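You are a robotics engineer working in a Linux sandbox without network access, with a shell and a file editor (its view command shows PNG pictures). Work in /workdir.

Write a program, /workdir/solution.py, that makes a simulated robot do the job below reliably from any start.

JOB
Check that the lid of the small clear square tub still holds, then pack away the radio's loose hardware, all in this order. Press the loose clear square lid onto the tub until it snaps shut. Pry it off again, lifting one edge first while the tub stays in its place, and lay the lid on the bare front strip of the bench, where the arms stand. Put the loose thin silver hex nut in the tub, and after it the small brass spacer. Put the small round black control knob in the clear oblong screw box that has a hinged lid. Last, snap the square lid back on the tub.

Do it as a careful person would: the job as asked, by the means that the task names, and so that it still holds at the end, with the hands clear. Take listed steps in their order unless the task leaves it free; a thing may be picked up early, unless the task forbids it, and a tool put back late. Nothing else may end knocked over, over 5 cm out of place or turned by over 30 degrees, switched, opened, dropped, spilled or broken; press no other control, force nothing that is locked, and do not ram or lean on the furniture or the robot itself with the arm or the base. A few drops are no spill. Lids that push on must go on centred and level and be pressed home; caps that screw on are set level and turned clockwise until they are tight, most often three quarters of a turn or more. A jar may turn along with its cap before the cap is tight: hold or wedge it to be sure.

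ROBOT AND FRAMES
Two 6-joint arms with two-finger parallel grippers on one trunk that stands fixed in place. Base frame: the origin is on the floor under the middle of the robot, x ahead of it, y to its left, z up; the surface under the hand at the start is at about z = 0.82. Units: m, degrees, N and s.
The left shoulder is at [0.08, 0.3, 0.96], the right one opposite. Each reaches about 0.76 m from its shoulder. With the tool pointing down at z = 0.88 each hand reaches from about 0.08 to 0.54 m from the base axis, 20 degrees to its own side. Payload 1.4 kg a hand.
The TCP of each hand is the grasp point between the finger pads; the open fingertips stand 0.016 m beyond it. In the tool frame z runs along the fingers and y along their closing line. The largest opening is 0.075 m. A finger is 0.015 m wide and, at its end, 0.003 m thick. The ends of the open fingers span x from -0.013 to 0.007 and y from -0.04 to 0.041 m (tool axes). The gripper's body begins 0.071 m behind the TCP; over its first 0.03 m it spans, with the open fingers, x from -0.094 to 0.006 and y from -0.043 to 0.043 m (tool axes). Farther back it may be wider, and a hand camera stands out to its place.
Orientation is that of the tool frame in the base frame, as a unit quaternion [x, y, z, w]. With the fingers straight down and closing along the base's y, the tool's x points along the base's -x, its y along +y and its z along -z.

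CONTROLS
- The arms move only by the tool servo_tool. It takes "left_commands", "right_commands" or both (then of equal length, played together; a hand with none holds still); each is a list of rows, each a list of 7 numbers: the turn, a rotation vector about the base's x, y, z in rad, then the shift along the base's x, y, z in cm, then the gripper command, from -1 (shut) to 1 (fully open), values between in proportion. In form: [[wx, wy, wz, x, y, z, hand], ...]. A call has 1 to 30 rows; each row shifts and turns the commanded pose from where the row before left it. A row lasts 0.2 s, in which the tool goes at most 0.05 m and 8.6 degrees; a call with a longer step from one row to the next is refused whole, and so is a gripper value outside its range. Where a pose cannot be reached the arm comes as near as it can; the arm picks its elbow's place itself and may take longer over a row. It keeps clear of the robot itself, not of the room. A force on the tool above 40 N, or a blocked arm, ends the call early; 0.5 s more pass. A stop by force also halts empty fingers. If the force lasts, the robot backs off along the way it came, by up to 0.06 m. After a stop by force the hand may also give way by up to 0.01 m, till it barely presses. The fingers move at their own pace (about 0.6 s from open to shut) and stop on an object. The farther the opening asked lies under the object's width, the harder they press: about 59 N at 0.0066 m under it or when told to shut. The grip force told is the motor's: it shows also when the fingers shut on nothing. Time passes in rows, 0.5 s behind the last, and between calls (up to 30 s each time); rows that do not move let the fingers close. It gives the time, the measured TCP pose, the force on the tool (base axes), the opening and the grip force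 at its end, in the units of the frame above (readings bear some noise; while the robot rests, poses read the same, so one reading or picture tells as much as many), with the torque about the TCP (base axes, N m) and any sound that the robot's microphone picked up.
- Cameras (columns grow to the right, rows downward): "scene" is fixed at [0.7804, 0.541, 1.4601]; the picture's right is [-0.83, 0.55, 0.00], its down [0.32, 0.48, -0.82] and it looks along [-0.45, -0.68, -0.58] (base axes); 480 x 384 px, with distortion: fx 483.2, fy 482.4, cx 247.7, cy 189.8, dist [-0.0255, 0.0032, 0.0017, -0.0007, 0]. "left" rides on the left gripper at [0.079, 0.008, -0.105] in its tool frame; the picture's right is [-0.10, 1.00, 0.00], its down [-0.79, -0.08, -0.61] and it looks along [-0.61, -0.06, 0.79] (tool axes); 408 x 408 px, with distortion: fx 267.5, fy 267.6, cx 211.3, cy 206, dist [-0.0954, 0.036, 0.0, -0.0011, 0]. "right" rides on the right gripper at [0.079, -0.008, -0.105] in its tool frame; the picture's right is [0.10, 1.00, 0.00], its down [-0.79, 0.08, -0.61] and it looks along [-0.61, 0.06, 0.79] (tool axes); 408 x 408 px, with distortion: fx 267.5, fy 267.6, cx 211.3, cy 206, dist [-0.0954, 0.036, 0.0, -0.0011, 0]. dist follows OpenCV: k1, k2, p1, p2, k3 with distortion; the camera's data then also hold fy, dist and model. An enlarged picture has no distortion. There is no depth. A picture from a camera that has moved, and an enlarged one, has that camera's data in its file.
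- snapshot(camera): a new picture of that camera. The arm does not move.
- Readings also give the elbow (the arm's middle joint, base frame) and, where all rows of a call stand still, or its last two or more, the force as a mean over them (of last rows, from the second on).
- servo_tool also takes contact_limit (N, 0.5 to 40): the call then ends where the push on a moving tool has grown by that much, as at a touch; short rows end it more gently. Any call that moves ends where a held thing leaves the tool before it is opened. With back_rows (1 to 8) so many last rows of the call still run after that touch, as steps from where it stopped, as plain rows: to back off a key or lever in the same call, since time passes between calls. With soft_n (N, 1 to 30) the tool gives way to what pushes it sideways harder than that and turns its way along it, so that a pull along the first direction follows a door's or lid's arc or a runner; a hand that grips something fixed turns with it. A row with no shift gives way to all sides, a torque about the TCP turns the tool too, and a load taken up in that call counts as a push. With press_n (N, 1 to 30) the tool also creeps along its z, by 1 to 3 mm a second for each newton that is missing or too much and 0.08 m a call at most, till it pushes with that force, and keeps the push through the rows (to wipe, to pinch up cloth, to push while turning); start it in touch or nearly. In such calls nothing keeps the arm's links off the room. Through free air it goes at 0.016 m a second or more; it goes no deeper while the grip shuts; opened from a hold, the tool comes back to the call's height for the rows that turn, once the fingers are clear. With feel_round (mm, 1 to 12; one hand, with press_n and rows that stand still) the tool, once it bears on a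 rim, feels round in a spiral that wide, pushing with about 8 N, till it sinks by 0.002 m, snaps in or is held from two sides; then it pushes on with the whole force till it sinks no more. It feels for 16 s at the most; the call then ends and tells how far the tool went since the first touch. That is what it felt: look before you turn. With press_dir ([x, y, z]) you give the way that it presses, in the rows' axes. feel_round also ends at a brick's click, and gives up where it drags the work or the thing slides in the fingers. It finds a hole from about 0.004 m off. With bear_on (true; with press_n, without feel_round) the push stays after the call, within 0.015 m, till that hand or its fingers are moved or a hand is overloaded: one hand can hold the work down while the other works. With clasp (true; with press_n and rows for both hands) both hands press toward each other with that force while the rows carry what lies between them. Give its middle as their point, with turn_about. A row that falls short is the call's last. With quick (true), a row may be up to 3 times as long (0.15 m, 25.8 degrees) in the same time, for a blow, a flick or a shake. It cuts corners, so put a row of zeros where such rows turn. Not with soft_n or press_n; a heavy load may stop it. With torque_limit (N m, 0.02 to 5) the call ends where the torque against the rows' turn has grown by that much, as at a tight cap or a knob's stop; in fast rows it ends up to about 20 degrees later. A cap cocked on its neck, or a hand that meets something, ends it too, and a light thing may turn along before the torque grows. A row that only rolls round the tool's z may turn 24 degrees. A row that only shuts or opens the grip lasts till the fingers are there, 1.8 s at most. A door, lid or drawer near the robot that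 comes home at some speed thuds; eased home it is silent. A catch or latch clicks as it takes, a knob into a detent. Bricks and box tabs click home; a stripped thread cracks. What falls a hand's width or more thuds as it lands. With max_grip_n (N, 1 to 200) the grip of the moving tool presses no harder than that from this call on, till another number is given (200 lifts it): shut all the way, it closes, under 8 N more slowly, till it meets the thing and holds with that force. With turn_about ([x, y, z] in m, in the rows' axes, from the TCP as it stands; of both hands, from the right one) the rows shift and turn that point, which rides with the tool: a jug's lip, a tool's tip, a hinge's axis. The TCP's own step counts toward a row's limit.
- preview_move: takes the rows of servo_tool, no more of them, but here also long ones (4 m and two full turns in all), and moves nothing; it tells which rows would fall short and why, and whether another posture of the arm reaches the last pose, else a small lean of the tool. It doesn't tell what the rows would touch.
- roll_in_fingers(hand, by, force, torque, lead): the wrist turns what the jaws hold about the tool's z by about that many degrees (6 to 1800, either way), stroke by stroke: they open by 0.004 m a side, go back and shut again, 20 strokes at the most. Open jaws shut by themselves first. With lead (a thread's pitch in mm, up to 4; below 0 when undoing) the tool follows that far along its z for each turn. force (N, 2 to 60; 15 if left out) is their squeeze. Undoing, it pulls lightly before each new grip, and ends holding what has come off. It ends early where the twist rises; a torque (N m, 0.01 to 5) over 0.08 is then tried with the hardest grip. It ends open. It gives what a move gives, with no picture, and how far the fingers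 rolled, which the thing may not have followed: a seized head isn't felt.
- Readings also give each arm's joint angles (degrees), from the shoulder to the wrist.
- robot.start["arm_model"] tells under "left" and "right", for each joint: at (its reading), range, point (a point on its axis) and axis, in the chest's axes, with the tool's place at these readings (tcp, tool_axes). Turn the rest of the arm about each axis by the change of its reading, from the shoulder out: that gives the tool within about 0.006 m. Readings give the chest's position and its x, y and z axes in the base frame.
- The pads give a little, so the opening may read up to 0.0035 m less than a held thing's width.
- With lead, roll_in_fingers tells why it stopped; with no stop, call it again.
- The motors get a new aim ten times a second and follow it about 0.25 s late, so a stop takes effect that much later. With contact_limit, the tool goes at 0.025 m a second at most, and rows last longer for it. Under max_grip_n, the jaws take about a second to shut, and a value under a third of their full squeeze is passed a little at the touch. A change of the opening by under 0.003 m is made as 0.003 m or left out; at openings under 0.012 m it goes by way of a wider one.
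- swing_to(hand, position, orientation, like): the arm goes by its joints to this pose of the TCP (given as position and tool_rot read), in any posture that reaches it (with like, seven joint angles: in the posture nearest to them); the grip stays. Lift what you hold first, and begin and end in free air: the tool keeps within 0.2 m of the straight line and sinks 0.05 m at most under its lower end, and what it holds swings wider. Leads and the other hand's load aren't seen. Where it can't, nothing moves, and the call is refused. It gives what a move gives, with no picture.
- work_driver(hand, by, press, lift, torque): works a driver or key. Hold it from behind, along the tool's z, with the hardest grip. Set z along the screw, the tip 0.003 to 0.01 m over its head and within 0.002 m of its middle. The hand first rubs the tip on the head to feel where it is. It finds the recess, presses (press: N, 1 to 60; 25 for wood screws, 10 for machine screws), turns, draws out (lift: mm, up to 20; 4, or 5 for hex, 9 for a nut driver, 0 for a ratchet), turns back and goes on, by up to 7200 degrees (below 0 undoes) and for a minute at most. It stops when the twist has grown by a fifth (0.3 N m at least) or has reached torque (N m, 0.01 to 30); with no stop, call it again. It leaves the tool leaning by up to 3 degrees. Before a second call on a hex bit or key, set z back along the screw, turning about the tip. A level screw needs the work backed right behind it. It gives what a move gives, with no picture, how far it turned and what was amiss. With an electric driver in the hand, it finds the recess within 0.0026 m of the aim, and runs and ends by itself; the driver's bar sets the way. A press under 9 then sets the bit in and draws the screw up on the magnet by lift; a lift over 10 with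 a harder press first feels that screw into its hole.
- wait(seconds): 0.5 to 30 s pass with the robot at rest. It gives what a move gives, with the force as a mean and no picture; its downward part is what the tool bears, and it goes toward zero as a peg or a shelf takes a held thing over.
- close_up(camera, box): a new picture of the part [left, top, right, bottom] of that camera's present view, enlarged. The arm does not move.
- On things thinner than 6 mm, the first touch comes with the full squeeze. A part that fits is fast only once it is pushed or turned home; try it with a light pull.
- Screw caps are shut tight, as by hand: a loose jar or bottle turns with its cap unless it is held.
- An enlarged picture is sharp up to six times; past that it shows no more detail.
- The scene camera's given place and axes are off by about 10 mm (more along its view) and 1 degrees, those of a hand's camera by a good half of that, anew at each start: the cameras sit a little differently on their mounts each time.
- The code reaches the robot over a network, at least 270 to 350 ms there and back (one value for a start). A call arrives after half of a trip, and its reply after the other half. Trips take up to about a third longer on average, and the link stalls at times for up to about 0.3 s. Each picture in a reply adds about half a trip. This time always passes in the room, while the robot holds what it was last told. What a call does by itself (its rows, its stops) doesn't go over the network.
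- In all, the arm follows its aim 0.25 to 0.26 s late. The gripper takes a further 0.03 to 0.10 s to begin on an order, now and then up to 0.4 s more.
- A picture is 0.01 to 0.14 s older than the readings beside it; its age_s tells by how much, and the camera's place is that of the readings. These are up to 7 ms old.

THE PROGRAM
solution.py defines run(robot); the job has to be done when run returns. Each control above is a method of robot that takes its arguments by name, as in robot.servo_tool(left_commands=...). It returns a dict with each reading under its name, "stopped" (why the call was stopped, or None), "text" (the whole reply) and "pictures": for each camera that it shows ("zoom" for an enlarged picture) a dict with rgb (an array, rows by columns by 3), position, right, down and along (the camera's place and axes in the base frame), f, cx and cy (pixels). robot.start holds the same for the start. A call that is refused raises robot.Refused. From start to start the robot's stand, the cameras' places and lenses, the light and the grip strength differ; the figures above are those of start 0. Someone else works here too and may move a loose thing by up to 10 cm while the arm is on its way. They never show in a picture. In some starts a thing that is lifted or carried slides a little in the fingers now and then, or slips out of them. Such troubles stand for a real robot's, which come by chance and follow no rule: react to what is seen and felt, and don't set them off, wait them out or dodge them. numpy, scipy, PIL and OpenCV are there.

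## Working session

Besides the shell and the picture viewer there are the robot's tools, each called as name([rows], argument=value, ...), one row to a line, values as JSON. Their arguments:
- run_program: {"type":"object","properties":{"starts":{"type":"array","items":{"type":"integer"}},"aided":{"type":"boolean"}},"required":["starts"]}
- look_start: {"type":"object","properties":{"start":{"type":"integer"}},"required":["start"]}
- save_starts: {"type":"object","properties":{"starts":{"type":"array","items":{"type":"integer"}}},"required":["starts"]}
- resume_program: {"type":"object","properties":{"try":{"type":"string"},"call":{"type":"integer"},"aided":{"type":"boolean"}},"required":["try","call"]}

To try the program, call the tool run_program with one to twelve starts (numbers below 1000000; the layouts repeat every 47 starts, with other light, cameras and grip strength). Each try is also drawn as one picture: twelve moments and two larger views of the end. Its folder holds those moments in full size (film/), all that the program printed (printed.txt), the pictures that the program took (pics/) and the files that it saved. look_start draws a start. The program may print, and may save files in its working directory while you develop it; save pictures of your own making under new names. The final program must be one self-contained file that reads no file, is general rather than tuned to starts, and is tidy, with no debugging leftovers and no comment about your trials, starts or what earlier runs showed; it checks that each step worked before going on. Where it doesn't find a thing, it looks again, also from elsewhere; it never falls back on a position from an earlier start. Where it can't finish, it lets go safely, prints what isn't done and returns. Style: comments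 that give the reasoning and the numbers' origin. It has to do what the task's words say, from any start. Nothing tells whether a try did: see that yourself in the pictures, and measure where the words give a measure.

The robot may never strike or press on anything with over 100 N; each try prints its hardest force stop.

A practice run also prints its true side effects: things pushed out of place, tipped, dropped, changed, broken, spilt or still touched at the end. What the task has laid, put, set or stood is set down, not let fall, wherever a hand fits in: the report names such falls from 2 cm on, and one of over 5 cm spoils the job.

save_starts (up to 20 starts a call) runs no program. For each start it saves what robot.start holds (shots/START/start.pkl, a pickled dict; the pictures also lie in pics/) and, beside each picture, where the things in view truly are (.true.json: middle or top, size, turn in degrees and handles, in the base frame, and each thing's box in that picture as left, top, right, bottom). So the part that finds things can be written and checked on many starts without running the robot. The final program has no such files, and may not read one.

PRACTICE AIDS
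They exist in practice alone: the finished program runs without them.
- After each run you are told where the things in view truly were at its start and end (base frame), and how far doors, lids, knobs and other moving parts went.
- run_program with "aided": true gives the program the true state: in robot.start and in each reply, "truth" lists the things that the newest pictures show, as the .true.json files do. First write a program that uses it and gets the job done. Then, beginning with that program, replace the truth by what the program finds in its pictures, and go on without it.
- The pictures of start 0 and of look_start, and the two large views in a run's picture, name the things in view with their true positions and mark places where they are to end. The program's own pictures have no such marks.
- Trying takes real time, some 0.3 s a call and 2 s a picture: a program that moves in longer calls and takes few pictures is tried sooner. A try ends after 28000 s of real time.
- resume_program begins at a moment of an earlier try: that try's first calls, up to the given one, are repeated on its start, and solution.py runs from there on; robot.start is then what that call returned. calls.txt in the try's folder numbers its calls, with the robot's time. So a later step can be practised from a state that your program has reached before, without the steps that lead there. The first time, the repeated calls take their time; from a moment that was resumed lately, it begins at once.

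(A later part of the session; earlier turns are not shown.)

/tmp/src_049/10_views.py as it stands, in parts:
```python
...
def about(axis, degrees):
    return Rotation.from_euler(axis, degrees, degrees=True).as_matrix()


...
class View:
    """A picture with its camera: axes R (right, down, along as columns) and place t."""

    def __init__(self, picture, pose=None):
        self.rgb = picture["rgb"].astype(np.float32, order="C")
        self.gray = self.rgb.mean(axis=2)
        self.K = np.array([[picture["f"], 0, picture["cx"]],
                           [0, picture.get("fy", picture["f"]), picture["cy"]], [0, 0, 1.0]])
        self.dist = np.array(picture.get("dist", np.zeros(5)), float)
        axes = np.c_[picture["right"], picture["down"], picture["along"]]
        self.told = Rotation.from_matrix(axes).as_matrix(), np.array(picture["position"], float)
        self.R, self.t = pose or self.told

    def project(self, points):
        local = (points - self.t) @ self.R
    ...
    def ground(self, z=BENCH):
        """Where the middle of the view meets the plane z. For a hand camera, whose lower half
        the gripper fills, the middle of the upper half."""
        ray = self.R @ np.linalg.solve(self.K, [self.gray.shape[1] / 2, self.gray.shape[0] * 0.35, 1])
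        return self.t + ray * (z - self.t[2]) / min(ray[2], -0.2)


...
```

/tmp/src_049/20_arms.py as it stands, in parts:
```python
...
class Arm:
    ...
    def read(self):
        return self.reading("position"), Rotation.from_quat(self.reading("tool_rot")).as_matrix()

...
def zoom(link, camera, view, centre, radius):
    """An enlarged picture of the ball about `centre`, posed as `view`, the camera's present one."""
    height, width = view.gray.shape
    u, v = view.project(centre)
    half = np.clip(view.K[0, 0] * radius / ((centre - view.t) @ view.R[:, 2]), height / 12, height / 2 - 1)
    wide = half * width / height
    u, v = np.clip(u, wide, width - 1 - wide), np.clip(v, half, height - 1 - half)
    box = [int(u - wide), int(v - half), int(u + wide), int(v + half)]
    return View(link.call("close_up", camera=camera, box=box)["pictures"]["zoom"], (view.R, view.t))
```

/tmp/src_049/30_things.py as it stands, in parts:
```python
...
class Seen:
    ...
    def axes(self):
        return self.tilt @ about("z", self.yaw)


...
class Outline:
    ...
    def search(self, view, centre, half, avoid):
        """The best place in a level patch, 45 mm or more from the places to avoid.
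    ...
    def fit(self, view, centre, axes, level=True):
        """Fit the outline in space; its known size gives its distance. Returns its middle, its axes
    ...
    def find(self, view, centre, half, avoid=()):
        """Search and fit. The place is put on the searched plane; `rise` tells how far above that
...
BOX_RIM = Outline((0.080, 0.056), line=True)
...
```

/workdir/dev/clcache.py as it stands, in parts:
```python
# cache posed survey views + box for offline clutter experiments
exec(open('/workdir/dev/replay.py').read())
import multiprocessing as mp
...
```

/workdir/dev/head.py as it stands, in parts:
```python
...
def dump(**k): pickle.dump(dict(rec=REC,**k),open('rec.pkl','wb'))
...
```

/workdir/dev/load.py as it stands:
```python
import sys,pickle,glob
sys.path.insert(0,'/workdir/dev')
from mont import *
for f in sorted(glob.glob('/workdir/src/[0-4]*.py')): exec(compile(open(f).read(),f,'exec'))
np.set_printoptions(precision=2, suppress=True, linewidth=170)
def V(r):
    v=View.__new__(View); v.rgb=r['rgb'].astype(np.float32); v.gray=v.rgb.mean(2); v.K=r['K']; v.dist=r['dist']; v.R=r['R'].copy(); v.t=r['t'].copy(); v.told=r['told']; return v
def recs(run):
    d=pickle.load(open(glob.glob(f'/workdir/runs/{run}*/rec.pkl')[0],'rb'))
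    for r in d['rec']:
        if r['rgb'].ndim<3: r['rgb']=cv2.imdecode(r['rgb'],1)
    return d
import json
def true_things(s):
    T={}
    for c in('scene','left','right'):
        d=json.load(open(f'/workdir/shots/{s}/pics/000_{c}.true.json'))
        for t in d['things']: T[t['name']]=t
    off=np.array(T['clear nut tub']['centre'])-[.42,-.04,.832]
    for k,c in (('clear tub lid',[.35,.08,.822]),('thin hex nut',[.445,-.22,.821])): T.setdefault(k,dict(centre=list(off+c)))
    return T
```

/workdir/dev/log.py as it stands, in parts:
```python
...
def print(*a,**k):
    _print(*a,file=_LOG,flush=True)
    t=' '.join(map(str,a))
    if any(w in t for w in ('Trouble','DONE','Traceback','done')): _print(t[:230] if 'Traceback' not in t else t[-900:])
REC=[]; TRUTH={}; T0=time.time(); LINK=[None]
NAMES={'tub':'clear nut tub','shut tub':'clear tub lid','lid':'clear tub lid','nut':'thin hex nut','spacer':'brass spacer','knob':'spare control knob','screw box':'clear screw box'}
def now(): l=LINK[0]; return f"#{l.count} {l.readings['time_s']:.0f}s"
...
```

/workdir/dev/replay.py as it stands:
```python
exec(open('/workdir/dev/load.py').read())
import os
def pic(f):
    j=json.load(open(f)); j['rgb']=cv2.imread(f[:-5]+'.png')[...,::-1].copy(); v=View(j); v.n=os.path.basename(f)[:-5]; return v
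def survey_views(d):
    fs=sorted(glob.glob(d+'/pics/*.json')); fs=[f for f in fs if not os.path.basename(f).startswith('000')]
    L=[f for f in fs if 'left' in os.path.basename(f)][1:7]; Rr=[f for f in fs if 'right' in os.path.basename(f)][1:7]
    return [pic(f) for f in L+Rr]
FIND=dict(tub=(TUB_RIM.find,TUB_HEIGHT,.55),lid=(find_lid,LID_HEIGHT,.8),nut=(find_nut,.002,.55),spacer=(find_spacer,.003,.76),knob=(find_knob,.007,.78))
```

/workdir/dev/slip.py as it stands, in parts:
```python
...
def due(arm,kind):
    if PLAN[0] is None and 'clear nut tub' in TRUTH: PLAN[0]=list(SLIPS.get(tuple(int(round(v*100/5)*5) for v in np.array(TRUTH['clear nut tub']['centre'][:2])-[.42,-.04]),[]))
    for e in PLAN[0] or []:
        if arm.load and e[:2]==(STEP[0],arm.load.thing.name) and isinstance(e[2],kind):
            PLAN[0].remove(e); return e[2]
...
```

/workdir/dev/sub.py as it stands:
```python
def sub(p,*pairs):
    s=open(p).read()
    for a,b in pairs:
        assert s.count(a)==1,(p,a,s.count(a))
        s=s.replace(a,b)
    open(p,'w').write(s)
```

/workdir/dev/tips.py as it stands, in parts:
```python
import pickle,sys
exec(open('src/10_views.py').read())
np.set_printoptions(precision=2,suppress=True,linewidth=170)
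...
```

View /tmp/b2.png

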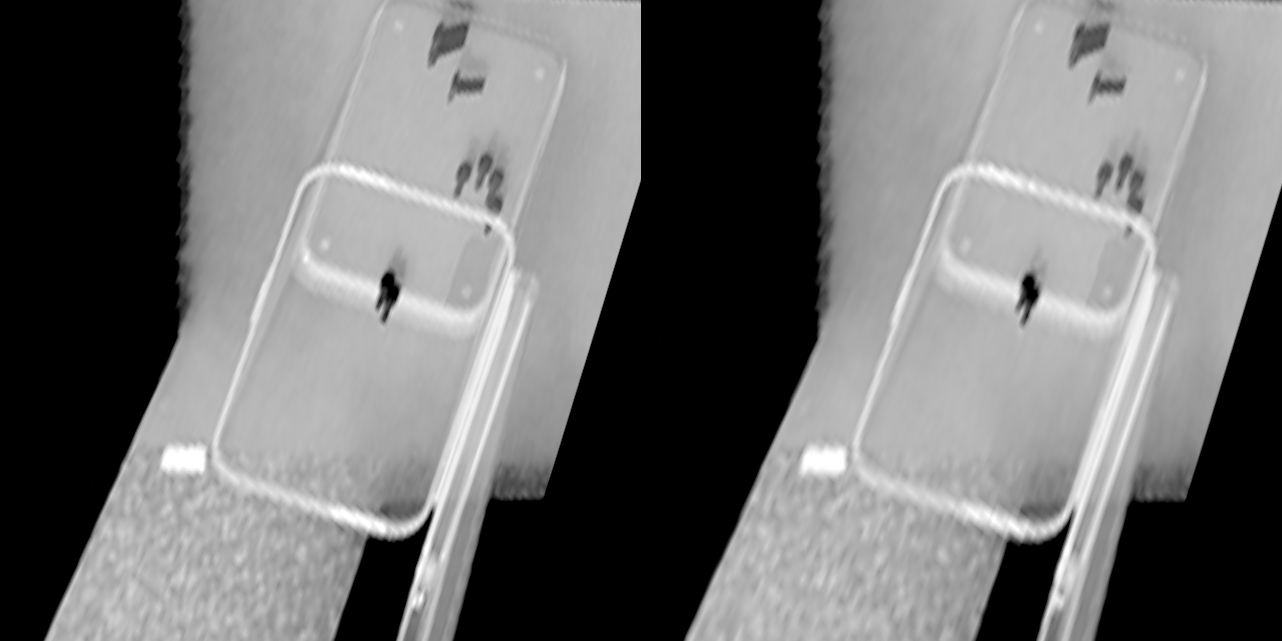

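```bash
cd /workdir && ls shots | wc -l && cat > /tmp/cams.py <<'EOF'
import json,glob,numpy as np,sys,os
rows=[]
seen=set()
for f in sorted(glob.glob('/workdir/shots/*/pics/000_scene.json'))+sorted(glob.glob('/workdir/runs/*/pics/000_scene.json')):
    s=f.split('/')[3]; s=int(s.split('start')[-1])
    if s in seen: continue
    seen.add(s)
    j=json.load(open(f)); t=np.array(j['position']); 
    b=np.array([.74,-.014,.846]); d=t-b
    R=np.c_[j['right'],j['down'],j['along']]
    def uv(p):
        l=(np.array(p)-t)@R; return (j['cx']+j['f']*l[0]/l[2], j['cy']+j['f']*l[1]/l[2])
    rows.append((s,*t,np.degrees(np.arctan2(d[2],np.hypot(*d[:2]))),np.degrees(np.arctan2(d[1],d[0])),np.linalg.norm(d),j['f'],*uv(b),*uv([.42,-.04,.82]),*uv([.47,-.22,.82])))
rows=np.array(rows); np.set_printoptions(precision=2,suppress=True,linewidth=200)
print(len(rows)); print('s x y z elev az dist f ubox vbox utub vtub unut vnut')
for r in rows[np.argsort(rows[:,4])]: print('%7d %.2f %5.2f %.2f  el%3.0f az%5.0f d%.2f f%3.0f box %3.0f %3.0f tub %3.0f %3.0f nut %3.0f %3.0f'%tuple(r), 'RUN' if glob.glob('/workdir/runs/*_start%d'%r[0]) else '')
EOF
python3 /tmp/cams.py
```

```text
69
113
s x y z elev az dist f ubox vbox utub vtub unut vnut
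 910010 0.95 -0.61 1.12  el 24 az  -71 d0.68 f509 box 429 319 tub 224 283 nut 157 332 RUN
     47 0.81 -0.68 1.17  el 26 az  -84 d0.74 f506 box 433 294 tub 219 271 nut 179 334 
     44 0.80  0.68 1.21  el 27 az   85 d0.79 f509 box 114 290 tub 299 264 nut 237 232 
 314159 0.93 -0.62 1.19  el 29 az  -72 d0.72 f506 box 420 302 tub 224 260 nut 164 316 RUN
 910004 0.85 -0.68 1.22  el 29 az  -81 d0.77 f509 box 346 278 tub 149 264 nut 108 330 RUN
 845678 0.78 -0.62 1.38  el 41 az  -87 d0.80 f509 box 397 303 tub 200 268 nut 167 354 RUN
 700003 0.83  0.58 1.39  el 42 az   82 d0.81 f474 box  91 301 tub 251 238 nut 187 203 RUN
  90210 0.82 -0.59 1.38  el 42 az  -83 d0.79 f509 box 393 307 tub 199 263 nut 157 347 RUN
    310 0.79 -0.62 1.41  el 43 az  -85 d0.83 f503 box 369 270 tub 185 239 nut 155 322 
  20417 0.86 -0.57 1.38  el 43 az  -78 d0.78 f509 box 391 306 tub 203 251 nut 154 331 RUN
   1006 0.86 -0.57 1.38  el 44 az  -78 d0.78 f509 box 390 306 tub 203 250 nut 154 330 RUN
     35 0.95 -0.53 1.38  el 44 az  -68 d0.78 f502 box 369 296 tub 203 229 nut 143 297 
   1001 0.83 -0.57 1.40  el 44 az  -80 d0.79 f509 box 393 303 tub 204 251 nut 160 334 RUN
    305 0.93  0.53 1.41  el 45 az   71 d0.80 f498 box 125 306 tub 272 231 nut 198 199 
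  27182 0.91 -0.53 1.39  el 45 az  -72 d0.77 f476 box 389 293 tub 225 226 nut 170 293 RUN
     27 0.80 -0.57 1.41  el 45 az  -84 d0.80 f509 box 389 311 tub 197 265 nut 158 353 RUN
     25 0.88 -0.52 1.38  el 45 az  -75 d0.75 f475 box 410 311 tub 237 238 nut 181 309 RUN
     29 0.72  0.59 1.46  el 46 az   92 d0.86 f448 box  95 280 tub 250 230 nut 198 189 RUN
 910007 0.90  0.51 1.41  el 46 az   73 d0.79 f509 box  94 330 tub 251 243 nut 174 209 RUN
     16 0.80 -0.58 1.44  el 46 az  -84 d0.82 f509 box 400 284 tub 216 233 nut 178 317 RUN
 812345 0.78 -0.57 1.44  el 46 az  -86 d0.82 f509 box 396 292 tub 207 246 nut 172 333 RUN
 823456 0.13  0.41 1.64  el 47 az  145 d1.08 f509 box  97 203 tub 237 269 nut 262 197 RUN
   1005 0.85 -0.56 1.44  el 47 az  -79 d0.82 f509 box 362 284 tub 183 237 nut 141 320 RUN
     38 0.93 -0.49 1.40  el 47 az  -69 d0.76 f495 box 372 312 tub 204 239 nut 142 312 
      4 0.93 -0.49 1.40  el 48 az  -69 d0.76 f492 box 370 312 tub 204 238 nut 142 310 RUN
     20 0.85  0.51 1.43  el 48 az   78 d0.79 f509 box  75 356 tub 241 265 nut 164 229 RUN
      0 0.78  0.54 1.46  el 48 az   86 d0.83 f483 box  72 333 tub 238 258 nut 172 218 RUN
    314 0.97 -0.45 1.39  el 48 az  -62 d0.74 f473 box 356 313 tub 206 232 nut 138 297 
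 910006 0.81  0.53 1.46  el 48 az   82 d0.83 f472 box  98 306 tub 251 234 nut 186 196 RUN
 700005 0.77  0.55 1.48  el 48 az   87 d0.85 f460 box  97 294 tub 250 230 nut 191 190 RUN
 867890 0.98 -0.47 1.42  el 48 az  -62 d0.77 f481 box 336 295 tub 188 222 nut 125 288 RUN
     21 0.39  0.55 1.60  el 49 az  122 d1.01 f450 box  90 238 tub 243 241 nut 225 181 RUN
      6 0.18  0.42 1.65  el 49 az  142 d1.07 f509 box  88 213 tub 237 268 nut 253 194 RUN
     34 0.69  0.56 1.51  el 49 az   95 d0.88 f441 box  98 274 tub 249 224 nut 200 180 RUN
 910002 0.15  0.34 1.65  el 49 az  149 d1.06 f466 box 150 172 tub 268 253 nut 302 187 RUN
    303 0.29  0.49 1.63  el 49 az  132 d1.04 f468 box  88 227 tub 240 251 nut 236 185 RUN
 856789 0.44  0.56 1.60  el 49 az  118 d0.99 f443 box  92 246 tub 244 239 nut 222 181 RUN
     11 0.80 -0.55 1.48  el 49 az  -84 d0.83 f503 box 396 287 tub 217 231 nut 178 315 RUN
     15 0.71  0.55 1.51  el 50 az   93 d0.87 f509 box  77 319 tub 253 256 nut 193 206 RUN
   1003 0.77 -0.56 1.49  el 50 az  -87 d0.84 f504 box 398 282 tub 217 231 nut 183 318 RUN
    300 0.98 -0.45 1.43  el 50 az  -61 d0.77 f473 box 333 296 tub 189 220 nut 125 286 
     18 0.88 -0.52 1.47  el 50 az  -75 d0.82 f509 box 355 293 tub 183 233 nut 135 315 RUN
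    306 0.77  0.53 1.50  el 50 az   87 d0.85 f463 box  99 298 tub 250 229 nut 190 189 
     24 0.93 -0.46 1.44  el 51 az  -67 d0.76 f477 box 361 312 tub 206 233 nut 144 304 RUN
   1004 0.74 -0.54 1.50  el 51 az  -90 d0.84 f506 box 389 304 tub 202 260 nut 173 354 RUN
    307 0.57  0.55 1.57  el 51 az  106 d0.93 f509 box  73 287 tub 250 249 nut 206 189 
     10 0.64  0.54 1.55  el 51 az  100 d0.90 f509 box  75 304 tub 252 251 nut 199 196 RUN
    319 0.80 -0.54 1.51  el 51 az  -83 d0.84 f508 box 362 282 tub 185 235 nut 149 324 
     48 0.74  0.53 1.53  el 52 az   90 d0.88 f466 box 104 302 tub 257 240 nut 200 196 
 123456 0.74  0.52 1.53  el 52 az   90 d0.87 f455 box 100 291 tub 250 226 nut 193 184 RUN
    308 0.58  0.55 1.59  el 52 az  106 d0.95 f442 box  98 268 tub 250 235 nut 212 183 
     26 0.88  0.47 1.49  el 52 az   74 d0.82 f508 box 112 343 tub 262 250 nut 186 213 RUN
 910012 0.69  0.53 1.55  el 52 az   96 d0.89 f441 box 101 276 tub 249 221 nut 199 176 RUN
 577215 0.28  0.42 1.66  el 52 az  137 d1.02 f475 box 123 206 tub 270 252 nut 278 180 RUN
     45 0.92 -0.45 1.46  el 52 az  -67 d0.77 f471 box 358 312 tub 207 231 nut 146 302 
     37 0.73 -0.54 1.54  el 53 az  -91 d0.87 f482 box 362 261 tub 191 230 nut 170 318 
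    301 0.87  0.46 1.50  el 53 az   75 d0.81 f509 box 101 336 tub 250 237 nut 172 201 RUN
 834567 0.85 -0.51 1.51  el 53 az  -78 d0.83 f509 box 356 293 tub 184 234 nut 140 320 RUN
      7 0.86 -0.47 1.48  el 54 az  -75 d0.79 f509 box 367 329 tub 192 255 nut 137 341 RUN
    317 0.99 -0.41 1.48  el 54 az  -58 d0.78 f454 box 323 295 tub 194 213 nut 131 275 
   5807 0.76  0.50 1.55  el 54 az   88 d0.87 f467 box 109 310 tub 258 239 nut 198 196 RUN
    318 0.90 -0.45 1.48  el 54 az  -70 d0.78 f469 box 359 312 tub 208 231 nut 150 304 
    302 0.87  0.44 1.49  el 54 az   74 d0.80 f509 box  92 371 tub 243 261 nut 161 226 
    316 0.70  0.50 1.56  el 54 az   94 d0.89 f445 box 103 283 tub 250 222 nut 196 177 RUN
     42 0.79  0.48 1.53  el 54 az   84 d0.85 f473 box 103 313 tub 250 230 nut 184 190 
     17 0.82 -0.48 1.51  el 54 az  -80 d0.81 f509 box 373 326 tub 195 258 nut 147 349 RUN
     19 0.85 -0.47 1.50  el 54 az  -76 d0.80 f484 box 370 311 tub 207 237 nut 156 317 RUN
 141421 0.86 -0.46 1.50  el 54 az  -75 d0.80 f481 box 368 311 tub 207 236 nut 155 315 RUN
 910011 0.84  0.46 1.52  el 55 az   78 d0.83 f497 box 102 330 tub 250 235 nut 176 197 RUN
     31 0.63  0.51 1.60  el 55 az  102 d0.93 f421 box 128 243 tub 269 207 nut 229 157 
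     28 0.83 -0.49 1.53  el 55 az  -79 d0.84 f509 box 356 294 tub 185 234 nut 142 321 RUN
 910001 0.92 -0.42 1.48  el 55 az  -66 d0.78 f462 box 353 314 tub 209 229 nut 148 298 RUN
      3 0.98  0.37 1.50  el 55 az   58 d0.80 f489 box 151 327 tub 263 218 nut 181 194 RUN
 910003 0.64  0.49 1.60  el 55 az  101 d0.91 f431 box 104 266 tub 249 215 nut 203 167 RUN
 700006 0.81 -0.49 1.55  el 56 az  -82 d0.85 f509 box 358 293 tub 186 236 nut 146 325 RUN
    311 0.66  0.49 1.60  el 56 az   99 d0.91 f435 box 105 272 tub 249 217 nut 200 169 
      1 0.87  0.43 1.53  el 56 az   74 d0.83 f509 box 117 348 tub 262 247 nut 184 210 RUN
      9 0.69  0.48 1.59  el 56 az   96 d0.89 f443 box 104 282 tub 249 220 nut 196 174 RUN
     46 0.89 -0.43 1.50  el 56 az  -70 d0.79 f464 box 357 313 tub 209 230 nut 152 304 
      5 0.76  0.46 1.56  el 56 az   88 d0.86 f484 box  84 345 tub 239 254 nut 171 211 RUN
    313 0.71  0.48 1.60  el 57 az   94 d0.90 f435 box 130 263 tub 269 209 nut 219 163 
 700002 0.92 -0.42 1.53  el 57 az  -66 d0.81 f463 box 332 295 tub 192 218 nut 137 289 RUN
     23 0.73 -0.50 1.58  el 57 az  -91 d0.88 f484 box 360 268 tub 191 230 nut 169 320 RUN
    309 0.69  0.47 1.59  el 57 az   96 d0.89 f441 box 100 274 tub 242 206 nut 187 161 RUN
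     13 0.79  0.46 1.58  el 57 az   84 d0.88 f460 box 131 288 tub 269 214 nut 208 172 RUN
     14 0.82 -0.45 1.55  el 58 az  -80 d0.83 f480 box 370 311 tub 209 237 nut 163 320 RUN
      2 0.95  0.34 1.50  el 58 az   59 d0.77 f439 box 134 331 tub 229 214 nut 150 198 
     12 0.62  0.45 1.63  el 59 az  105 d0.92 f420 box 105 250 tub 244 197 nut 198 148 RUN
    304 0.75 -0.45 1.57  el 59 az  -88 d0.85 f509 box 379 324 tub 200 262 nut 163 360 
  48151 1.00  0.31 1.54  el 59 az   51 d0.80 f458 box 169 322 tub 256 208 nut 176 190 RUN
     41 0.96  0.31 1.52  el 60 az   56 d0.78 f459 box 148 346 tub 244 224 nut 161 205 
 866025 0.80 -0.44 1.59  el 60 az  -82 d0.86 f500 box 353 295 tub 188 231 nut 148 320 RUN
     32 0.68  0.43 1.63  el 60 az   97 d0.90 f446 box 107 287 tub 249 218 nut 194 170 RUN
  33333 0.64  0.43 1.64  el 60 az  103 d0.92 f454 box  86 311 tub 234 240 nut 180 190 RUN
    315 0.77  0.43 1.62  el 60 az   87 d0.89 f459 box 133 287 tub 269 211 nut 208 167 RUN
  61803 0.72  0.42 1.62  el 61 az   93 d0.89 f460 box 107 304 tub 249 222 nut 187 176 RUN
     33 0.75  0.42 1.63  el 61 az   88 d0.90 f457 box 133 286 tub 268 210 nut 208 165 
    312 0.85 -0.38 1.56  el 62 az  -73 d0.81 f475 box 347 333 tub 196 245 nut 140 326 
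 910009 0.82  0.38 1.59  el 62 az   79 d0.85 f506 box 110 343 tub 248 230 nut 169 192 RUN
     40 0.95  0.29 1.54  el 62 az   55 d0.79 f451 box 153 345 tub 243 221 nut 161 204 
  14142 0.80  0.38 1.61  el 62 az   81 d0.86 f505 box 109 341 tub 248 229 nut 170 190 RUN
  72006 0.95  0.28 1.54  el 63 az   54 d0.78 f417 box 151 330 tub 226 209 nut 148 198 RUN
     36 0.98  0.24 1.53  el 63 az   47 d0.77 f431 box 170 342 tub 241 217 nut 160 206 
     22 0.84 -0.37 1.58  el 63 az  -74 d0.82 f473 box 346 333 tub 197 245 nut 143 326 RUN
   1002 0.87  0.32 1.57  el 64 az   69 d0.81 f509 box 118 395 tub 244 257 nut 156 227 RUN
      8 0.79 -0.38 1.64  el 65 az  -82 d0.87 f473 box 342 295 tub 193 224 nut 152 308 RUN
 700004 0.97  0.25 1.59  el 65 az   49 d0.82 f433 box 180 319 tub 251 201 nut 173 187 RUN
 700001 0.76 -0.37 1.63  el 66 az  -87 d0.86 f498 box 363 334 tub 199 254 nut 155 348 RUN
     39 0.90  0.28 1.59  el 66 az   61 d0.81 f457 box 150 352 tub 243 223 nut 161 203 
     43 0.75  0.34 1.66  el 66 az   89 d0.88 f493 box 111 335 tub 247 225 nut 172 182 
 910008 0.89  0.28 1.60  el 66 az   63 d0.82 f459 box 148 352 tub 243 223 nut 161 202 RUN
 910005 0.81  0.31 1.64  el 67 az   77 d0.86 f479 box 130 348 tub 244 224 nut 165 192 RUN
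     30 0.80  0.31 1.64  el 68 az   80 d0.86 f449 box 125 331 tub 230 210 nut 153 183 
```

```bash
cd /workdir && cat dev/sub.py && grep -n "ground(" src/*.py dev/log.py && python3 - <<'EOF'
import sys; sys.path.insert(0,'dev')
from sub import sub
sub('src/10_views.py',
('''    """A picture with its camera: axes R (right, down, along as columns) and place t."""

    def __init__(self, picture, pose=None):
''','''    """A picture with its camera: axes R (right, down, along as columns) and place t.
    An enlarged one also has the point at which it was aimed."""

    def __init__(self, picture, pose=None, aim=None):
'''),
('''        self.R, self.t = pose or self.told
''','''        self.R, self.t = pose or self.told
        self.aim = aim
'''),
('''        """Where the middle of the view meets the plane z. For a hand camera, whose lower half
        the gripper fills, the middle of the upper half."""
''','''        """The place on the plane z that the view is about. That is its aim, which need not lie in its
        middle; else the middle of its upper half, since the gripper fills a hand camera's lower half."""
        if self.aim is not None:
            return np.r_[self.aim[:2], z]
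'''))
sub('src/20_arms.py',
('''box=box)["pictures"]["zoom"], (view.R, view.t))''','''box=box)["pictures"]["zoom"], (view.R, view.t), centre)'''))
sub('dev/load.py',("v=View.__new__(View);","v=View.__new__(View); v.aim=None;"))
EOF
grep -n "zoom(" src/*.py
```

```text
def sub(p,*pairs):
    s=open(p).read()
    for a,b in pairs:
        assert s.count(a)==1,(p,a,s.count(a))
        s=s.replace(a,b)
    open(p,'w').write(s)
src/10_views.py:106:    def ground(self, z=BENCH):
src/10_views.py:132:        grid = level_grid(view.ground(), 0.16, self.STEP)
src/10_views.py:177:                 if np.linalg.norm(a.view.ground() - b.view.ground()) < 0.25]
src/10_views.py:215:        for frame in sorted(self.frames, key=lambda f: np.linalg.norm(f.view.ground() - view.ground()))[:3]:
src/31_parts.py:148:        centre = view.ground(self.level) if centre is None else centre
src/35_room.py:39:def open_ground(view):
src/35_room.py:65:        filled &= covered | ~shows(scene, open_ground(scene))
src/35_room.py:67:            filled &= ~shows(view, open_ground(view))
src/40_job.py:589:        before = min(self.behind, key=lambda view: np.linalg.norm(view.ground() - place))
src/20_arms.py:184:    def zoom(self, view, centre, radius):
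src/20_arms.py:186:        return zoom(self.link, self.name, view, centre, radius)
src/20_arms.py:201:        close = self.zoom(view, np.array([0.004, 0, TIP]), 0.062)
src/20_arms.py:348:def zoom(link, camera, view, centre, radius):
src/40_job.py:126:                seen = thing.spot(arm.zoom(view, seen.centre, 0.05), seen.centre, 0.01)
src/40_job.py:140:            view = zoom(self.link, "scene", self.scene, np.array([0.45, y, BENCH]), 0.1)
src/40_job.py:146:        return zoom(self.link, "scene", self.scene, np.array(centre), radius)
src/40_job.py:152:            close = arm.zoom(view, thing.seen.centre, thing.size[0] * 0.65 + 0.015)
src/40_job.py:376:        seen = part.spot(arm.zoom(arm.look(), self.tub.foot, 0.04), self.tub.foot, 0.025)
src/40_job.py:418:        close = arm.zoom(view, top, 0.052)
```

save_starts(starts=[400,401,402,403,404,405,406,407,408,409,410,411,412,413,414,415,416,417,418,419])

```text
shots/400: start.pkl, pics/000_scene.true.json, pics/000_right.true.json, pics/000_left.true.json
shots/401: start.pkl, pics/000_scene.true.json, pics/000_right.true.json, pics/000_left.true.json
shots/402: start.pkl, pics/000_scene.true.json, pics/000_right.true.json, pics/000_left.true.json
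shots/403: start.pkl, pics/000_scene.true.json, pics/000_right.true.json, pics/000_left.true.json
shots/404: start.pkl, pics/000_scene.true.json, pics/000_right.true.json, pics/000_left.true.json
shots/405: start.pkl, pics/000_scene.true.json, pics/000_right.true.json, pics/000_left.true.json
shots/406: start.pkl, pics/000_scene.true.json, pics/000_right.true.json, pics/000_left.true.json
shots/407: start.pkl, pics/000_scene.true.json, pics/000_right.true.json, pics/000_left.true.json
shots/408: start.pkl, pics/000_scene.true.json, pics/000_right.true.json, pics/000_left.true.json
shots/409: start.pkl, pics/000_scene.true.json, pics/000_right.true.json, pics/000_left.true.json
shots/410: start.pkl, pics/000_scene.true.json, pics/000_right.true.json, pics/000_left.true.json
shots/411: start.pkl, pics/000_scene.true.json, pics/000_right.true.json, pics/000_left.true.json
shots/412: start.pkl, pics/000_scene.true.json, pics/000_right.true.json, pics/000_left.true.json
shots/413: start.pkl, pics/000_scene.true.json, pics/000_right.true.json, pics/000_left.true.json
shots/414: start.pkl, pics/000_scene.true.json, pics/000_right.true.json, pics/000_left.true.json
shots/415: start.pkl, pics/000_scene.true.json, pics/000_right.true.json, pics/000_left.true.json
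shots/416: start.pkl, pics/000_scene.true.json, pics/000_right.true.json, pics/000_left.true.json
shots/417: start.pkl, pics/000_scene.true.json, pics/000_right.true.json, pics/000_left.true.json
shots/418: start.pkl, pics/000_scene.true.json, pics/000_right.true.json, pics/000_left.true.json
shots/419: start.pkl, pics/000_scene.true.json, pics/000_right.true.json, pics/000_left.true.json
```

save_starts(starts=[420,421,422,423,424,425,426,427,428,429,430,431,432,433,434,435,436,437,438,439])

```text
shots/420: start.pkl, pics/000_scene.true.json, pics/000_right.true.json, pics/000_left.true.json
shots/421: start.pkl, pics/000_scene.true.json, pics/000_right.true.json, pics/000_left.true.json
shots/422: start.pkl, pics/000_scene.true.json, pics/000_right.true.json, pics/000_left.true.json
shots/423: start.pkl, pics/000_scene.true.json, pics/000_right.true.json, pics/000_left.true.json
shots/424: start.pkl, pics/000_scene.true.json, pics/000_right.true.json, pics/000_left.true.json
shots/425: start.pkl, pics/000_scene.true.json, pics/000_right.true.json, pics/000_left.true.json
shots/426: start.pkl, pics/000_scene.true.json, pics/000_right.true.json, pics/000_left.true.json
shots/427: start.pkl, pics/000_scene.true.json, pics/000_right.true.json, pics/000_left.true.json
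shots/428: start.pkl, pics/000_scene.true.json, pics/000_right.true.json, pics/000_left.true.json
shots/429: start.pkl, pics/000_scene.true.json, pics/000_right.true.json, pics/000_left.true.json
shots/430: start.pkl, pics/000_scene.true.json, pics/000_right.true.json, pics/000_left.true.json
shots/431: start.pkl, pics/000_scene.true.json, pics/000_right.true.json, pics/000_left.true.json
shots/432: start.pkl, pics/000_scene.true.json, pics/000_right.true.json, pics/000_left.true.json
shots/433: start.pkl, pics/000_scene.true.json, pics/000_right.true.json, pics/000_left.true.json
shots/434: start.pkl, pics/000_scene.true.json, pics/000_right.true.json, pics/000_left.true.json
shots/435: start.pkl, pics/000_scene.true.json, pics/000_right.true.json, pics/000_left.true.json
shots/436: start.pkl, pics/000_scene.true.json, pics/000_right.true.json, pics/000_left.true.json
shots/437: start.pkl, pics/000_scene.true.json, pics/000_right.true.json, pics/000_left.true.json
shots/438: start.pkl, pics/000_scene.true.json, pics/000_right.true.json, pics/000_left.true.json
shots/439: start.pkl, pics/000_scene.true.json, pics/000_right.true.json, pics/000_left.true.json
```

save_starts(starts=[440,441,442,443,444,445,446,447,448,449,450,451,452,453,454,455,456,457,458,459])

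```text
shots/440: start.pkl, pics/000_scene.true.json, pics/000_right.true.json, pics/000_left.true.json
shots/441: start.pkl, pics/000_scene.true.json, pics/000_right.true.json, pics/000_left.true.json
shots/442: start.pkl, pics/000_scene.true.json, pics/000_right.true.json, pics/000_left.true.json
shots/443: start.pkl, pics/000_scene.true.json, pics/000_right.true.json, pics/000_left.true.json
shots/444: start.pkl, pics/000_scene.true.json, pics/000_right.true.json, pics/000_left.true.json
shots/445: start.pkl, pics/000_scene.true.json, pics/000_right.true.json, pics/000_left.true.json
shots/446: start.pkl, pics/000_scene.true.json, pics/000_right.true.json, pics/000_left.true.json
shots/447: start.pkl, pics/000_scene.true.json, pics/000_right.true.json, pics/000_left.true.json
shots/448: start.pkl, pics/000_scene.true.json, pics/000_right.true.json, pics/000_left.true.json
shots/449: start.pkl, pics/000_scene.true.json, pics/000_right.true.json, pics/000_left.true.json
shots/450: start.pkl, pics/000_scene.true.json, pics/000_right.true.json, pics/000_left.true.json
shots/451: start.pkl, pics/000_scene.true.json, pics/000_right.true.json, pics/000_left.true.json
shots/452: start.pkl, pics/000_scene.true.json, pics/000_right.true.json, pics/000_left.true.json
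shots/453: start.pkl, pics/000_scene.true.json, pics/000_right.true.json, pics/000_left.true.json
shots/454: start.pkl, pics/000_scene.true.json, pics/000_right.true.json, pics/000_left.true.json
shots/455: start.pkl, pics/000_scene.true.json, pics/000_right.true.json, pics/000_left.true.json
shots/456: start.pkl, pics/000_scene.true.json, pics/000_right.true.json, pics/000_left.true.json
shots/457: start.pkl, pics/000_scene.true.json, pics/000_right.true.json, pics/000_left.true.json
shots/458: start.pkl, pics/000_scene.true.json, pics/000_right.true.json, pics/000_left.true.json
shots/459: start.pkl, pics/000_scene.true.json, pics/000_right.true.json, pics/000_left.true.json
```

save_starts(starts=[460,461,462,463,464,465,466,467,468,469,470,471,472,473,474,475,476,477,478,479])

```text
shots/460: start.pkl, pics/000_scene.true.json, pics/000_right.true.json, pics/000_left.true.json
shots/461: start.pkl, pics/000_scene.true.json, pics/000_right.true.json, pics/000_left.true.json
shots/462: start.pkl, pics/000_scene.true.json, pics/000_right.true.json, pics/000_left.true.json
shots/463: start.pkl, pics/000_scene.true.json, pics/000_right.true.json, pics/000_left.true.json
shots/464: start.pkl, pics/000_scene.true.json, pics/000_right.true.json, pics/000_left.true.json
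shots/465: start.pkl, pics/000_scene.true.json, pics/000_right.true.json, pics/000_left.true.json
shots/466: start.pkl, pics/000_scene.true.json, pics/000_right.true.json, pics/000_left.true.json
shots/467: start.pkl, pics/000_scene.true.json, pics/000_right.true.json, pics/000_left.true.json
shots/468: start.pkl, pics/000_scene.true.json, pics/000_right.true.json, pics/000_left.true.json
shots/469: start.pkl, pics/000_scene.true.json, pics/000_right.true.json, pics/000_left.true.json
shots/470: start.pkl, pics/000_scene.true.json, pics/000_right.true.json, pics/000_left.true.json
shots/471: start.pkl, pics/000_scene.true.json, pics/000_right.true.json, pics/000_left.true.json
shots/472: start.pkl, pics/000_scene.true.json, pics/000_right.true.json, pics/000_left.true.json
shots/473: start.pkl, pics/000_scene.true.json, pics/000_right.true.json, pics/000_left.true.json
shots/474: start.pkl, pics/000_scene.true.json, pics/000_right.true.json, pics/000_left.true.json
shots/475: start.pkl, pics/000_scene.true.json, pics/000_right.true.json, pics/000_left.true.json
shots/476: start.pkl, pics/000_scene.true.json, pics/000_right.true.json, pics/000_left.true.json
shots/477: start.pkl, pics/000_scene.true.json, pics/000_right.true.json, pics/000_left.true.json
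shots/478: start.pkl, pics/000_scene.true.json, pics/000_right.true.json, pics/000_left.true.json
shots/479: start.pkl, pics/000_scene.true.json, pics/000_right.true.json, pics/000_left.true.json
```

save_starts(starts=[480,481,482,483,484,485,486,487,488,489,490,491,492,493,494,495,496,497,498,499])

```text
shots/480: start.pkl, pics/000_scene.true.json, pics/000_right.true.json, pics/000_left.true.json
shots/481: start.pkl, pics/000_scene.true.json, pics/000_right.true.json, pics/000_left.true.json
shots/482: start.pkl, pics/000_scene.true.json, pics/000_right.true.json, pics/000_left.true.json
shots/483: start.pkl, pics/000_scene.true.json, pics/000_right.true.json, pics/000_left.true.json
shots/484: start.pkl, pics/000_scene.true.json, pics/000_right.true.json, pics/000_left.true.json
shots/485: start.pkl, pics/000_scene.true.json, pics/000_right.true.json, pics/000_left.true.json
shots/486: start.pkl, pics/000_scene.true.json, pics/000_right.true.json, pics/000_left.true.json
shots/487: start.pkl, pics/000_scene.true.json, pics/000_right.true.json, pics/000_left.true.json
shots/488: start.pkl, pics/000_scene.true.json, pics/000_right.true.json, pics/000_left.true.json
shots/489: start.pkl, pics/000_scene.true.json, pics/000_right.true.json, pics/000_left.true.json
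shots/490: start.pkl, pics/000_scene.true.json, pics/000_right.true.json, pics/000_left.true.json
shots/491: start.pkl, pics/000_scene.true.json, pics/000_right.true.json, pics/000_left.true.json
shots/492: start.pkl, pics/000_scene.true.json, pics/000_right.true.json, pics/000_left.true.json
shots/493: start.pkl, pics/000_scene.true.json, pics/000_right.true.json, pics/000_left.true.json
shots/494: start.pkl, pics/000_scene.true.json, pics/000_right.true.json, pics/000_left.true.json
shots/495: start.pkl, pics/000_scene.true.json, pics/000_right.true.json, pics/000_left.true.json
shots/496: start.pkl, pics/000_scene.true.json, pics/000_right.true.json, pics/000_left.true.json
shots/497: start.pkl, pics/000_scene.true.json, pics/000_right.true.json, pics/000_left.true.json
shots/498: start.pkl, pics/000_scene.true.json, pics/000_right.true.json, pics/000_left.true.json
shots/499: start.pkl, pics/000_scene.true.json, pics/000_right.true.json, pics/000_left.true.json
```

save_starts(starts=[500,501,502,503,504,505,506,507,508,509,510,511,512,513,514,515,516,517,518,519])

```text
shots/500: start.pkl, pics/000_scene.true.json, pics/000_right.true.json, pics/000_left.true.json
shots/501: start.pkl, pics/000_scene.true.json, pics/000_right.true.json, pics/000_left.true.json
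shots/502: start.pkl, pics/000_scene.true.json, pics/000_right.true.json, pics/000_left.true.json
shots/503: start.pkl, pics/000_scene.true.json, pics/000_right.true.json, pics/000_left.true.json
shots/504: start.pkl, pics/000_scene.true.json, pics/000_right.true.json, pics/000_left.true.json
shots/505: start.pkl, pics/000_scene.true.json, pics/000_right.true.json, pics/000_left.true.json
shots/506: start.pkl, pics/000_scene.true.json, pics/000_right.true.json, pics/000_left.true.json
shots/507: start.pkl, pics/000_scene.true.json, pics/000_right.true.json, pics/000_left.true.json
shots/508: start.pkl, pics/000_scene.true.json, pics/000_right.true.json, pics/000_left.true.json
shots/509: start.pkl, pics/000_scene.true.json, pics/000_right.true.json, pics/000_left.true.json
shots/510: start.pkl, pics/000_scene.true.json, pics/000_right.true.json, pics/000_left.true.json
shots/511: start.pkl, pics/000_scene.true.json, pics/000_right.true.json, pics/000_left.true.json
shots/512: start.pkl, pics/000_scene.true.json, pics/000_right.true.json, pics/000_left.true.json
shots/513: start.pkl, pics/000_scene.true.json, pics/000_right.true.json, pics/000_left.true.json
shots/514: start.pkl, pics/000_scene.true.json, pics/000_right.true.json, pics/000_left.true.json
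shots/515: start.pkl, pics/000_scene.true.json, pics/000_right.true.json, pics/000_left.true.json
shots/516: start.pkl, pics/000_scene.true.json, pics/000_right.true.json, pics/000_left.true.json
shots/517: start.pkl, pics/000_scene.true.json, pics/000_right.true.json, pics/000_left.true.json
shots/518: start.pkl, pics/000_scene.true.json, pics/000_right.true.json, pics/000_left.true.json
shots/519: start.pkl, pics/000_scene.true.json, pics/000_right.true.json, pics/000_left.true.json
```

```bash
cd /workdir && python3 /tmp/cams.py > /tmp/cams.txt; head -1 /tmp/cams.txt; awk 'NR>2' /tmp/cams.txt | python3 -c "
import sys,re
for l in sys.stdin:
    m=re.search(r'el *(\d+) az *(-?\d+).*box +(-?\d+) +(-?\d+)',l); el,az,u,v=map(int,m.groups())
    if el<41 or az>125 or az<-100 or v>368 or u<65 or u>425 or abs(az)<46 or el>69: print(l.rstrip())
"
```

```text
233
 910010 0.95 -0.61 1.12  el 24 az  -71 d0.68 f509 box 429 319 tub 224 283 nut 157 332 RUN
    507 0.82 -0.71 1.18  el 26 az  -84 d0.77 f509 box 349 275 tub 148 269 nut 113 332
     47 0.81 -0.68 1.17  el 26 az  -84 d0.74 f506 box 433 294 tub 219 271 nut 179 334
     44 0.80  0.68 1.21  el 27 az   85 d0.79 f509 box 114 290 tub 299 264 nut 237 232
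 314159 0.93 -0.62 1.19  el 29 az  -72 d0.72 f506 box 420 302 tub 224 260 nut 164 316 RUN
 910004 0.85 -0.68 1.22  el 29 az  -81 d0.77 f509 box 346 278 tub 149 264 nut 108 330 RUN
    513 0.71 -0.68 1.32  el 35 az  -92 d0.82 f502 box 410 274 tub 212 257 nut 194 336
    426 0.80 -0.63 1.38  el 40 az  -84 d0.82 f508 box 371 274 tub 183 245 nut 151 325
    431 0.57 -0.64 1.47  el 44 az -105 d0.90 f465 box 372 227 tub 201 233 nut 212 316
 823456 0.13  0.41 1.64  el 47 az  145 d1.08 f509 box  97 203 tub 237 269 nut 262 197 RUN
    494 0.11  0.34 1.65  el 48 az  150 d1.08 f467 box 132 161 tub 250 237 nut 283 172
      6 0.18  0.42 1.65  el 49 az  142 d1.07 f509 box  88 213 tub 237 268 nut 253 194 RUN
    506 0.16  0.38 1.65  el 49 az  146 d1.07 f509 box 111 173 tub 251 245 nut 277 171
 910002 0.15  0.34 1.65  el 49 az  149 d1.06 f466 box 150 172 tub 268 253 nut 302 187 RUN
    303 0.29  0.49 1.63  el 49 az  132 d1.04 f468 box  88 227 tub 240 251 nut 236 185 RUN
 577215 0.28  0.42 1.66  el 52 az  137 d1.02 f475 box 123 206 tub 270 252 nut 278 180 RUN
    478 0.63 -0.55 1.57  el 53 az -102 d0.91 f464 box 364 234 tub 198 226 nut 198 314
    302 0.87  0.44 1.49  el 54 az   74 d0.80 f509 box  92 371 tub 243 261 nut 161 226
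    475 0.86  0.42 1.51  el 56 az   74 d0.80 f509 box  94 375 tub 243 260 nut 161 225
    495 0.85  0.41 1.52  el 57 az   75 d0.81 f509 box  96 376 tub 243 260 nut 161 224
    471 0.92  0.32 1.57  el 62 az   61 d0.81 f506 box 147 369 tub 261 241 nut 174 213
    470 0.90  0.30 1.55  el 63 az   63 d0.79 f496 box 131 395 tub 245 255 nut 156 230
   1002 0.87  0.32 1.57  el 64 az   69 d0.81 f509 box 118 395 tub 244 257 nut 156 227 RUN
    485 0.88  0.20 1.61  el 71 az   57 d0.81 f446 box 169 383 tub 244 240 nut 160 225
```

```bash
cd /workdir && cat > /tmp/b3.py <<'EOF'
exec(open('/workdir/dev/replay.py').read())
from multiprocessing import Pool
cv2.setNumThreads(1)
def one(s):
    v=pic(f'/workdir/shots/{s}/pics/000_scene.json')
    T=true_things(s); insc=any(t['name']=='clear screw box' for t in json.load(open(f'/workdir/shots/{s}/pics/000_scene.true.json'))['things'])
    c=np.array(T['clear nut tub']['centre'])+[.303,.026,0]; c[2]=.846
    cs=c+np.array([[a*.04,b*.028,0] for a in(-1,1) for b in(-1,1)])@about('z',108).T
    uv=v.project(cs); H,W=v.gray.shape
    margin=min(uv.min(),W-uv[:,0].max(),H-uv[:,1].max())
    r=BOX_RIM.find(v,c,0.03)
    d=v.t-c
    return s,c[0],margin,insc,r.score,np.linalg.norm((r.centre-c)[:2])*1e3,np.degrees(np.arctan2(d[2],np.hypot(*d[:2]))),np.degrees(np.arctan2(d[1],d[0]))
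S=sorted(int(s) for s in os.listdir('/workdir/shots'))
with Pool(2) as p: R=p.map(one,S)
pickle.dump(R,open('/tmp/b3.pkl','wb'))
print(len(R),'margin<12:'); 
for r in sorted(R,key=lambda r:r[2]):
    if r[2]<12 or not r[3]: print('%4d x%.3f margin %4.0f listed %d score %.2f err %4.1f el%3.0f az%5.0f'%r)
print('lowest scores')
for r in sorted(R,key=lambda r:r[4])[:16]: print('%4d x%.3f margin %4.0f listed %d score %.2f err %4.1f el%3.0f az%5.0f'%r)
print(np.percentile([r[4] for r in R],[10,25,50,75]))
EOF
python3 /tmp/b3.py
```

```text
189 margin<12:
lowest scores
   6 x0.723 margin   91 listed 1 score 0.00 err 69.4 el 48 az  138
  25 x0.673 margin   51 listed 1 score 0.00 err 68.4 el 47 az  -66
  26 x0.723 margin   44 listed 1 score 0.00 err 70.8 el 49 az   74
  33 x0.773 margin   65 listed 1 score 0.00 err 67.0 el 61 az   92
  42 x0.723 margin   52 listed 1 score 0.00 err 69.9 el 54 az   82
  44 x0.723 margin   80 listed 1 score 0.00 err 46.7 el 27 az   83
 303 x0.723 margin   90 listed 1 score 0.00 err 21.9 el 48 az  128
 309 x0.723 margin   68 listed 1 score 0.00 err 76.1 el 60 az   95
 313 x0.773 margin   91 listed 1 score 0.00 err 58.0 el 56 az   98
 316 x0.723 margin   82 listed 1 score 0.00 err 70.5 el 54 az   92
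 405 x0.723 margin   78 listed 1 score 0.00 err 65.3 el 45 az   87
 410 x0.723 margin   92 listed 1 score 0.00 err 91.5 el 57 az  100
 431 x0.773 margin   67 listed 1 score 0.00 err 84.2 el 44 az -108
 445 x0.723 margin   52 listed 1 score 0.00 err 67.0 el 51 az  -65
 448 x0.673 margin   88 listed 1 score 0.00 err 68.6 el 55 az   96
 454 x0.773 margin   52 listed 1 score 0.00 err 60.9 el 51 az  -71
[0.   0.25 0.48 0.61]
```

```bash
cd /workdir && cat > /tmp/b4.py <<'EOF'
exec(open('/workdir/dev/replay.py').read())
from multiprocessing import Pool
cv2.setNumThreads(1)
def one(d):
    fs=sorted(glob.glob(d+'/pics/*.json')); fs=[f for f in fs if 'true' not in f]
    k=[i for i,f in enumerate(fs) if f.endswith('_scene.json') and '000_' not in f]
    if not k: return None
    sc=pic(fs[k[0]]); zs=[pic(f) for f in fs[k[0]+1:k[0]+8] if 'zoom' in f]
    zs=[z for z in zs if np.linalg.norm(z.t-sc.t)<1e-3]
    best=[]
    for z in zs:
        for y in (0,):
            c=np.array([.72,0,.846]); uv=z.project(c)
            if 0<uv[0]<480 and 0<uv[1]<384:
                r=BOX_RIM.search(z,c,0.1,()); m,a,p=BOX_RIM.fit(z,r.centre,r.axes())
                best.append((np.sqrt(max(r.score,0)*len(p)/20),r.score,len(p),r.centre[0],r.centre[1],r.yaw,z.K[0,0],z.n))
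    if not best: return None
    dd=sc.t-[.72,0,.846]
    return (d,np.degrees(np.arctan2(dd[2],np.hypot(*dd[:2]))),np.degrees(np.arctan2(dd[1],dd[0])),*max(best))
D={}
for d in sorted(glob.glob('runs/0[2-5]*_start*')): 
    if glob.glob(d+'/pics/0[3-9]*_scene.json'): D[d.split('start')[1]]=d
with Pool(2) as p: R=[r for r in p.map(one,list(D.values())) if r]
pickle.dump(R,open('/tmp/b4.pkl','wb'))
print(len(R),np.percentile([r[3] for r in R],[10,25,50,75]))
for r in sorted(R,key=lambda r:r[3])[:16]: print('%-24s el%3.0f az%5.0f score %.2f rough %.2f pieces %d at %.3f %.3f yaw %d f%.0f %s'%r)
EOF
time python3 /tmp/b4.py
```

```text
73 [0.37 0.59 0.72 0.81]
runs/040_start1003       el 49 az  -85 score 0.13 rough 0.05 pieces 7 at 0.582 -0.056 yaw 0 f1319 050_zoom
runs/039_start26         el 53 az   72 score 0.17 rough 0.07 pieces 8 at 0.648 0.112 yaw 114 f1133 049_zoom
runs/043_start309        el 58 az   94 score 0.20 rough 0.09 pieces 9 at 0.618 0.006 yaw 2 f1227 047_zoom
runs/051_start910010     el 23 az  -69 score 0.31 rough 0.10 pieces 19 at 0.744 -0.009 yaw 108 f1132 049_zoom
runs/051_start910004     el 28 az  -79 score 0.31 rough 0.13 pieces 15 at 0.754 0.020 yaw 108 f1399 050_zoom
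runs/050_start700005     el 49 az   85 score 0.32 rough 0.11 pieces 18 at 0.703 -0.034 yaw 108 f1186 046_zoom
runs/036_start22         el 62 az  -72 score 0.35 rough 0.13 pieces 18 at 0.730 0.054 yaw 108 f1176 047_zoom
runs/044_start866025     el 59 az  -79 score 0.37 rough 0.21 pieces 13 at 0.763 0.004 yaw 108 f1255 047_zoom
runs/038_start25         el 44 az  -73 score 0.38 rough 0.22 pieces 13 at 0.666 -0.074 yaw 108 f891 050_zoom
runs/049_start834567     el 52 az  -76 score 0.39 rough 0.16 pieces 19 at 0.775 -0.027 yaw 106 f1240 046_zoom
runs/041_start123456     el 53 az   88 score 0.40 rough 0.23 pieces 14 at 0.733 -0.019 yaw 108 f1184 047_zoom
runs/029_start7          el 53 az  -73 score 0.48 rough 0.27 pieces 17 at 0.709 0.070 yaw 108 f1028 048_zoom
runs/041_start20417      el 42 az  -76 score 0.48 rough 0.27 pieces 17 at 0.724 -0.014 yaw 108 f961 049_zoom
runs/041_start90210      el 42 az  -81 score 0.52 rough 0.33 pieces 16 at 0.713 0.035 yaw 108 f1168 048_zoom
runs/033_start10         el 52 az   98 score 0.52 rough 0.34 pieces 16 at 0.664 -0.089 yaw 106 f1077 049_zoom
runs/040_start1006       el 43 az  -76 score 0.56 rough 0.40 pieces 16 at 0.723 -0.007 yaw 108 f938 048_zoom
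real	1m49.441s
user	3m22.629s
sys	0m5.020s
```

```bash
cd /workdir && grep -H "see screw box" runs/0[3-5]*/log.txt | awk '{print $1,$2,$7,$8,$9,$10,$11,$12,$13,$14}' | sed 's#runs/##; s#/log.txt:##' | awk '!s[$1]++' | sort -k4,4n | head -14; grep -H "see screw box" runs/0[3-5]*/log.txt | awk '!s[$1]++' | wc -l; grep -H "see screw box" runs/0[3-5]*/log.txt | grep -v " ok " | head -8 | cut -c1-200
```

```text
033_start17 #41 ok 0.62 [725.1 39.2 846. ] y108.9 rise0.5
050_start700006 #41 ok 0.62 [775.7 -3.9 846. ] y109.5 rise1.8
033_start18 #41 ok 0.64 [769. -13. 846.] y108.3 rise1.8 [true
035_start13 #41 ok 0.66 [781.7 -3.7 846. ] y110.2 rise0.2
037_start28 #41 ok 0.66 [773. -13.4 846. ] y108.1 rise-1.4
048_start315 #41 ok 0.66 [775.4 -17.1 846. ] y107.6 rise1.4
038_start28 #43 ok 0.67 [773.3 -13.7 846. ] y108.0 rise-0.1
039_start32 #41 ok 0.67 [722.7 -13.6 846. ] y108.5 rise1.6
032_start13 #41 ok 0.68 [786.9 -3.3 846. ] y110.2 rise13.1
033_start13 #41 ok 0.68 [786.7 -3.9 846. ] y110.1 rise12.9
048_start13 #41 ok 0.68 [781.4 -3.4 846. ] y110.2 rise0.5
034_start13 #41 ok 0.69 [781.7 -4.7 846. ] y110.0 rise-0.5
036_start22 #42 ok 0.69 [722.4 36.1 846. ] y108.7 rise2.5
039_start28 #42 ok 0.69 [773.7 -12.7 846. ] y108.0 rise0.3
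42
runs/046_start577215/log.txt:   #55 134s see screw box NO 0.09 [912.3  57.9 846. ] y128.9 rise6.4 [true [773. -14. 834.] y-72.0 t0 z[0.821, 0.846]]
runs/048_start577215/log.txt:   #194 376s see screw box NO 0.12 [806.9 159.4 846. ] y89.0 rise1.2 [true [773. -14. 834.] y-72.0 t0 z[0.821, 0.846]]
```

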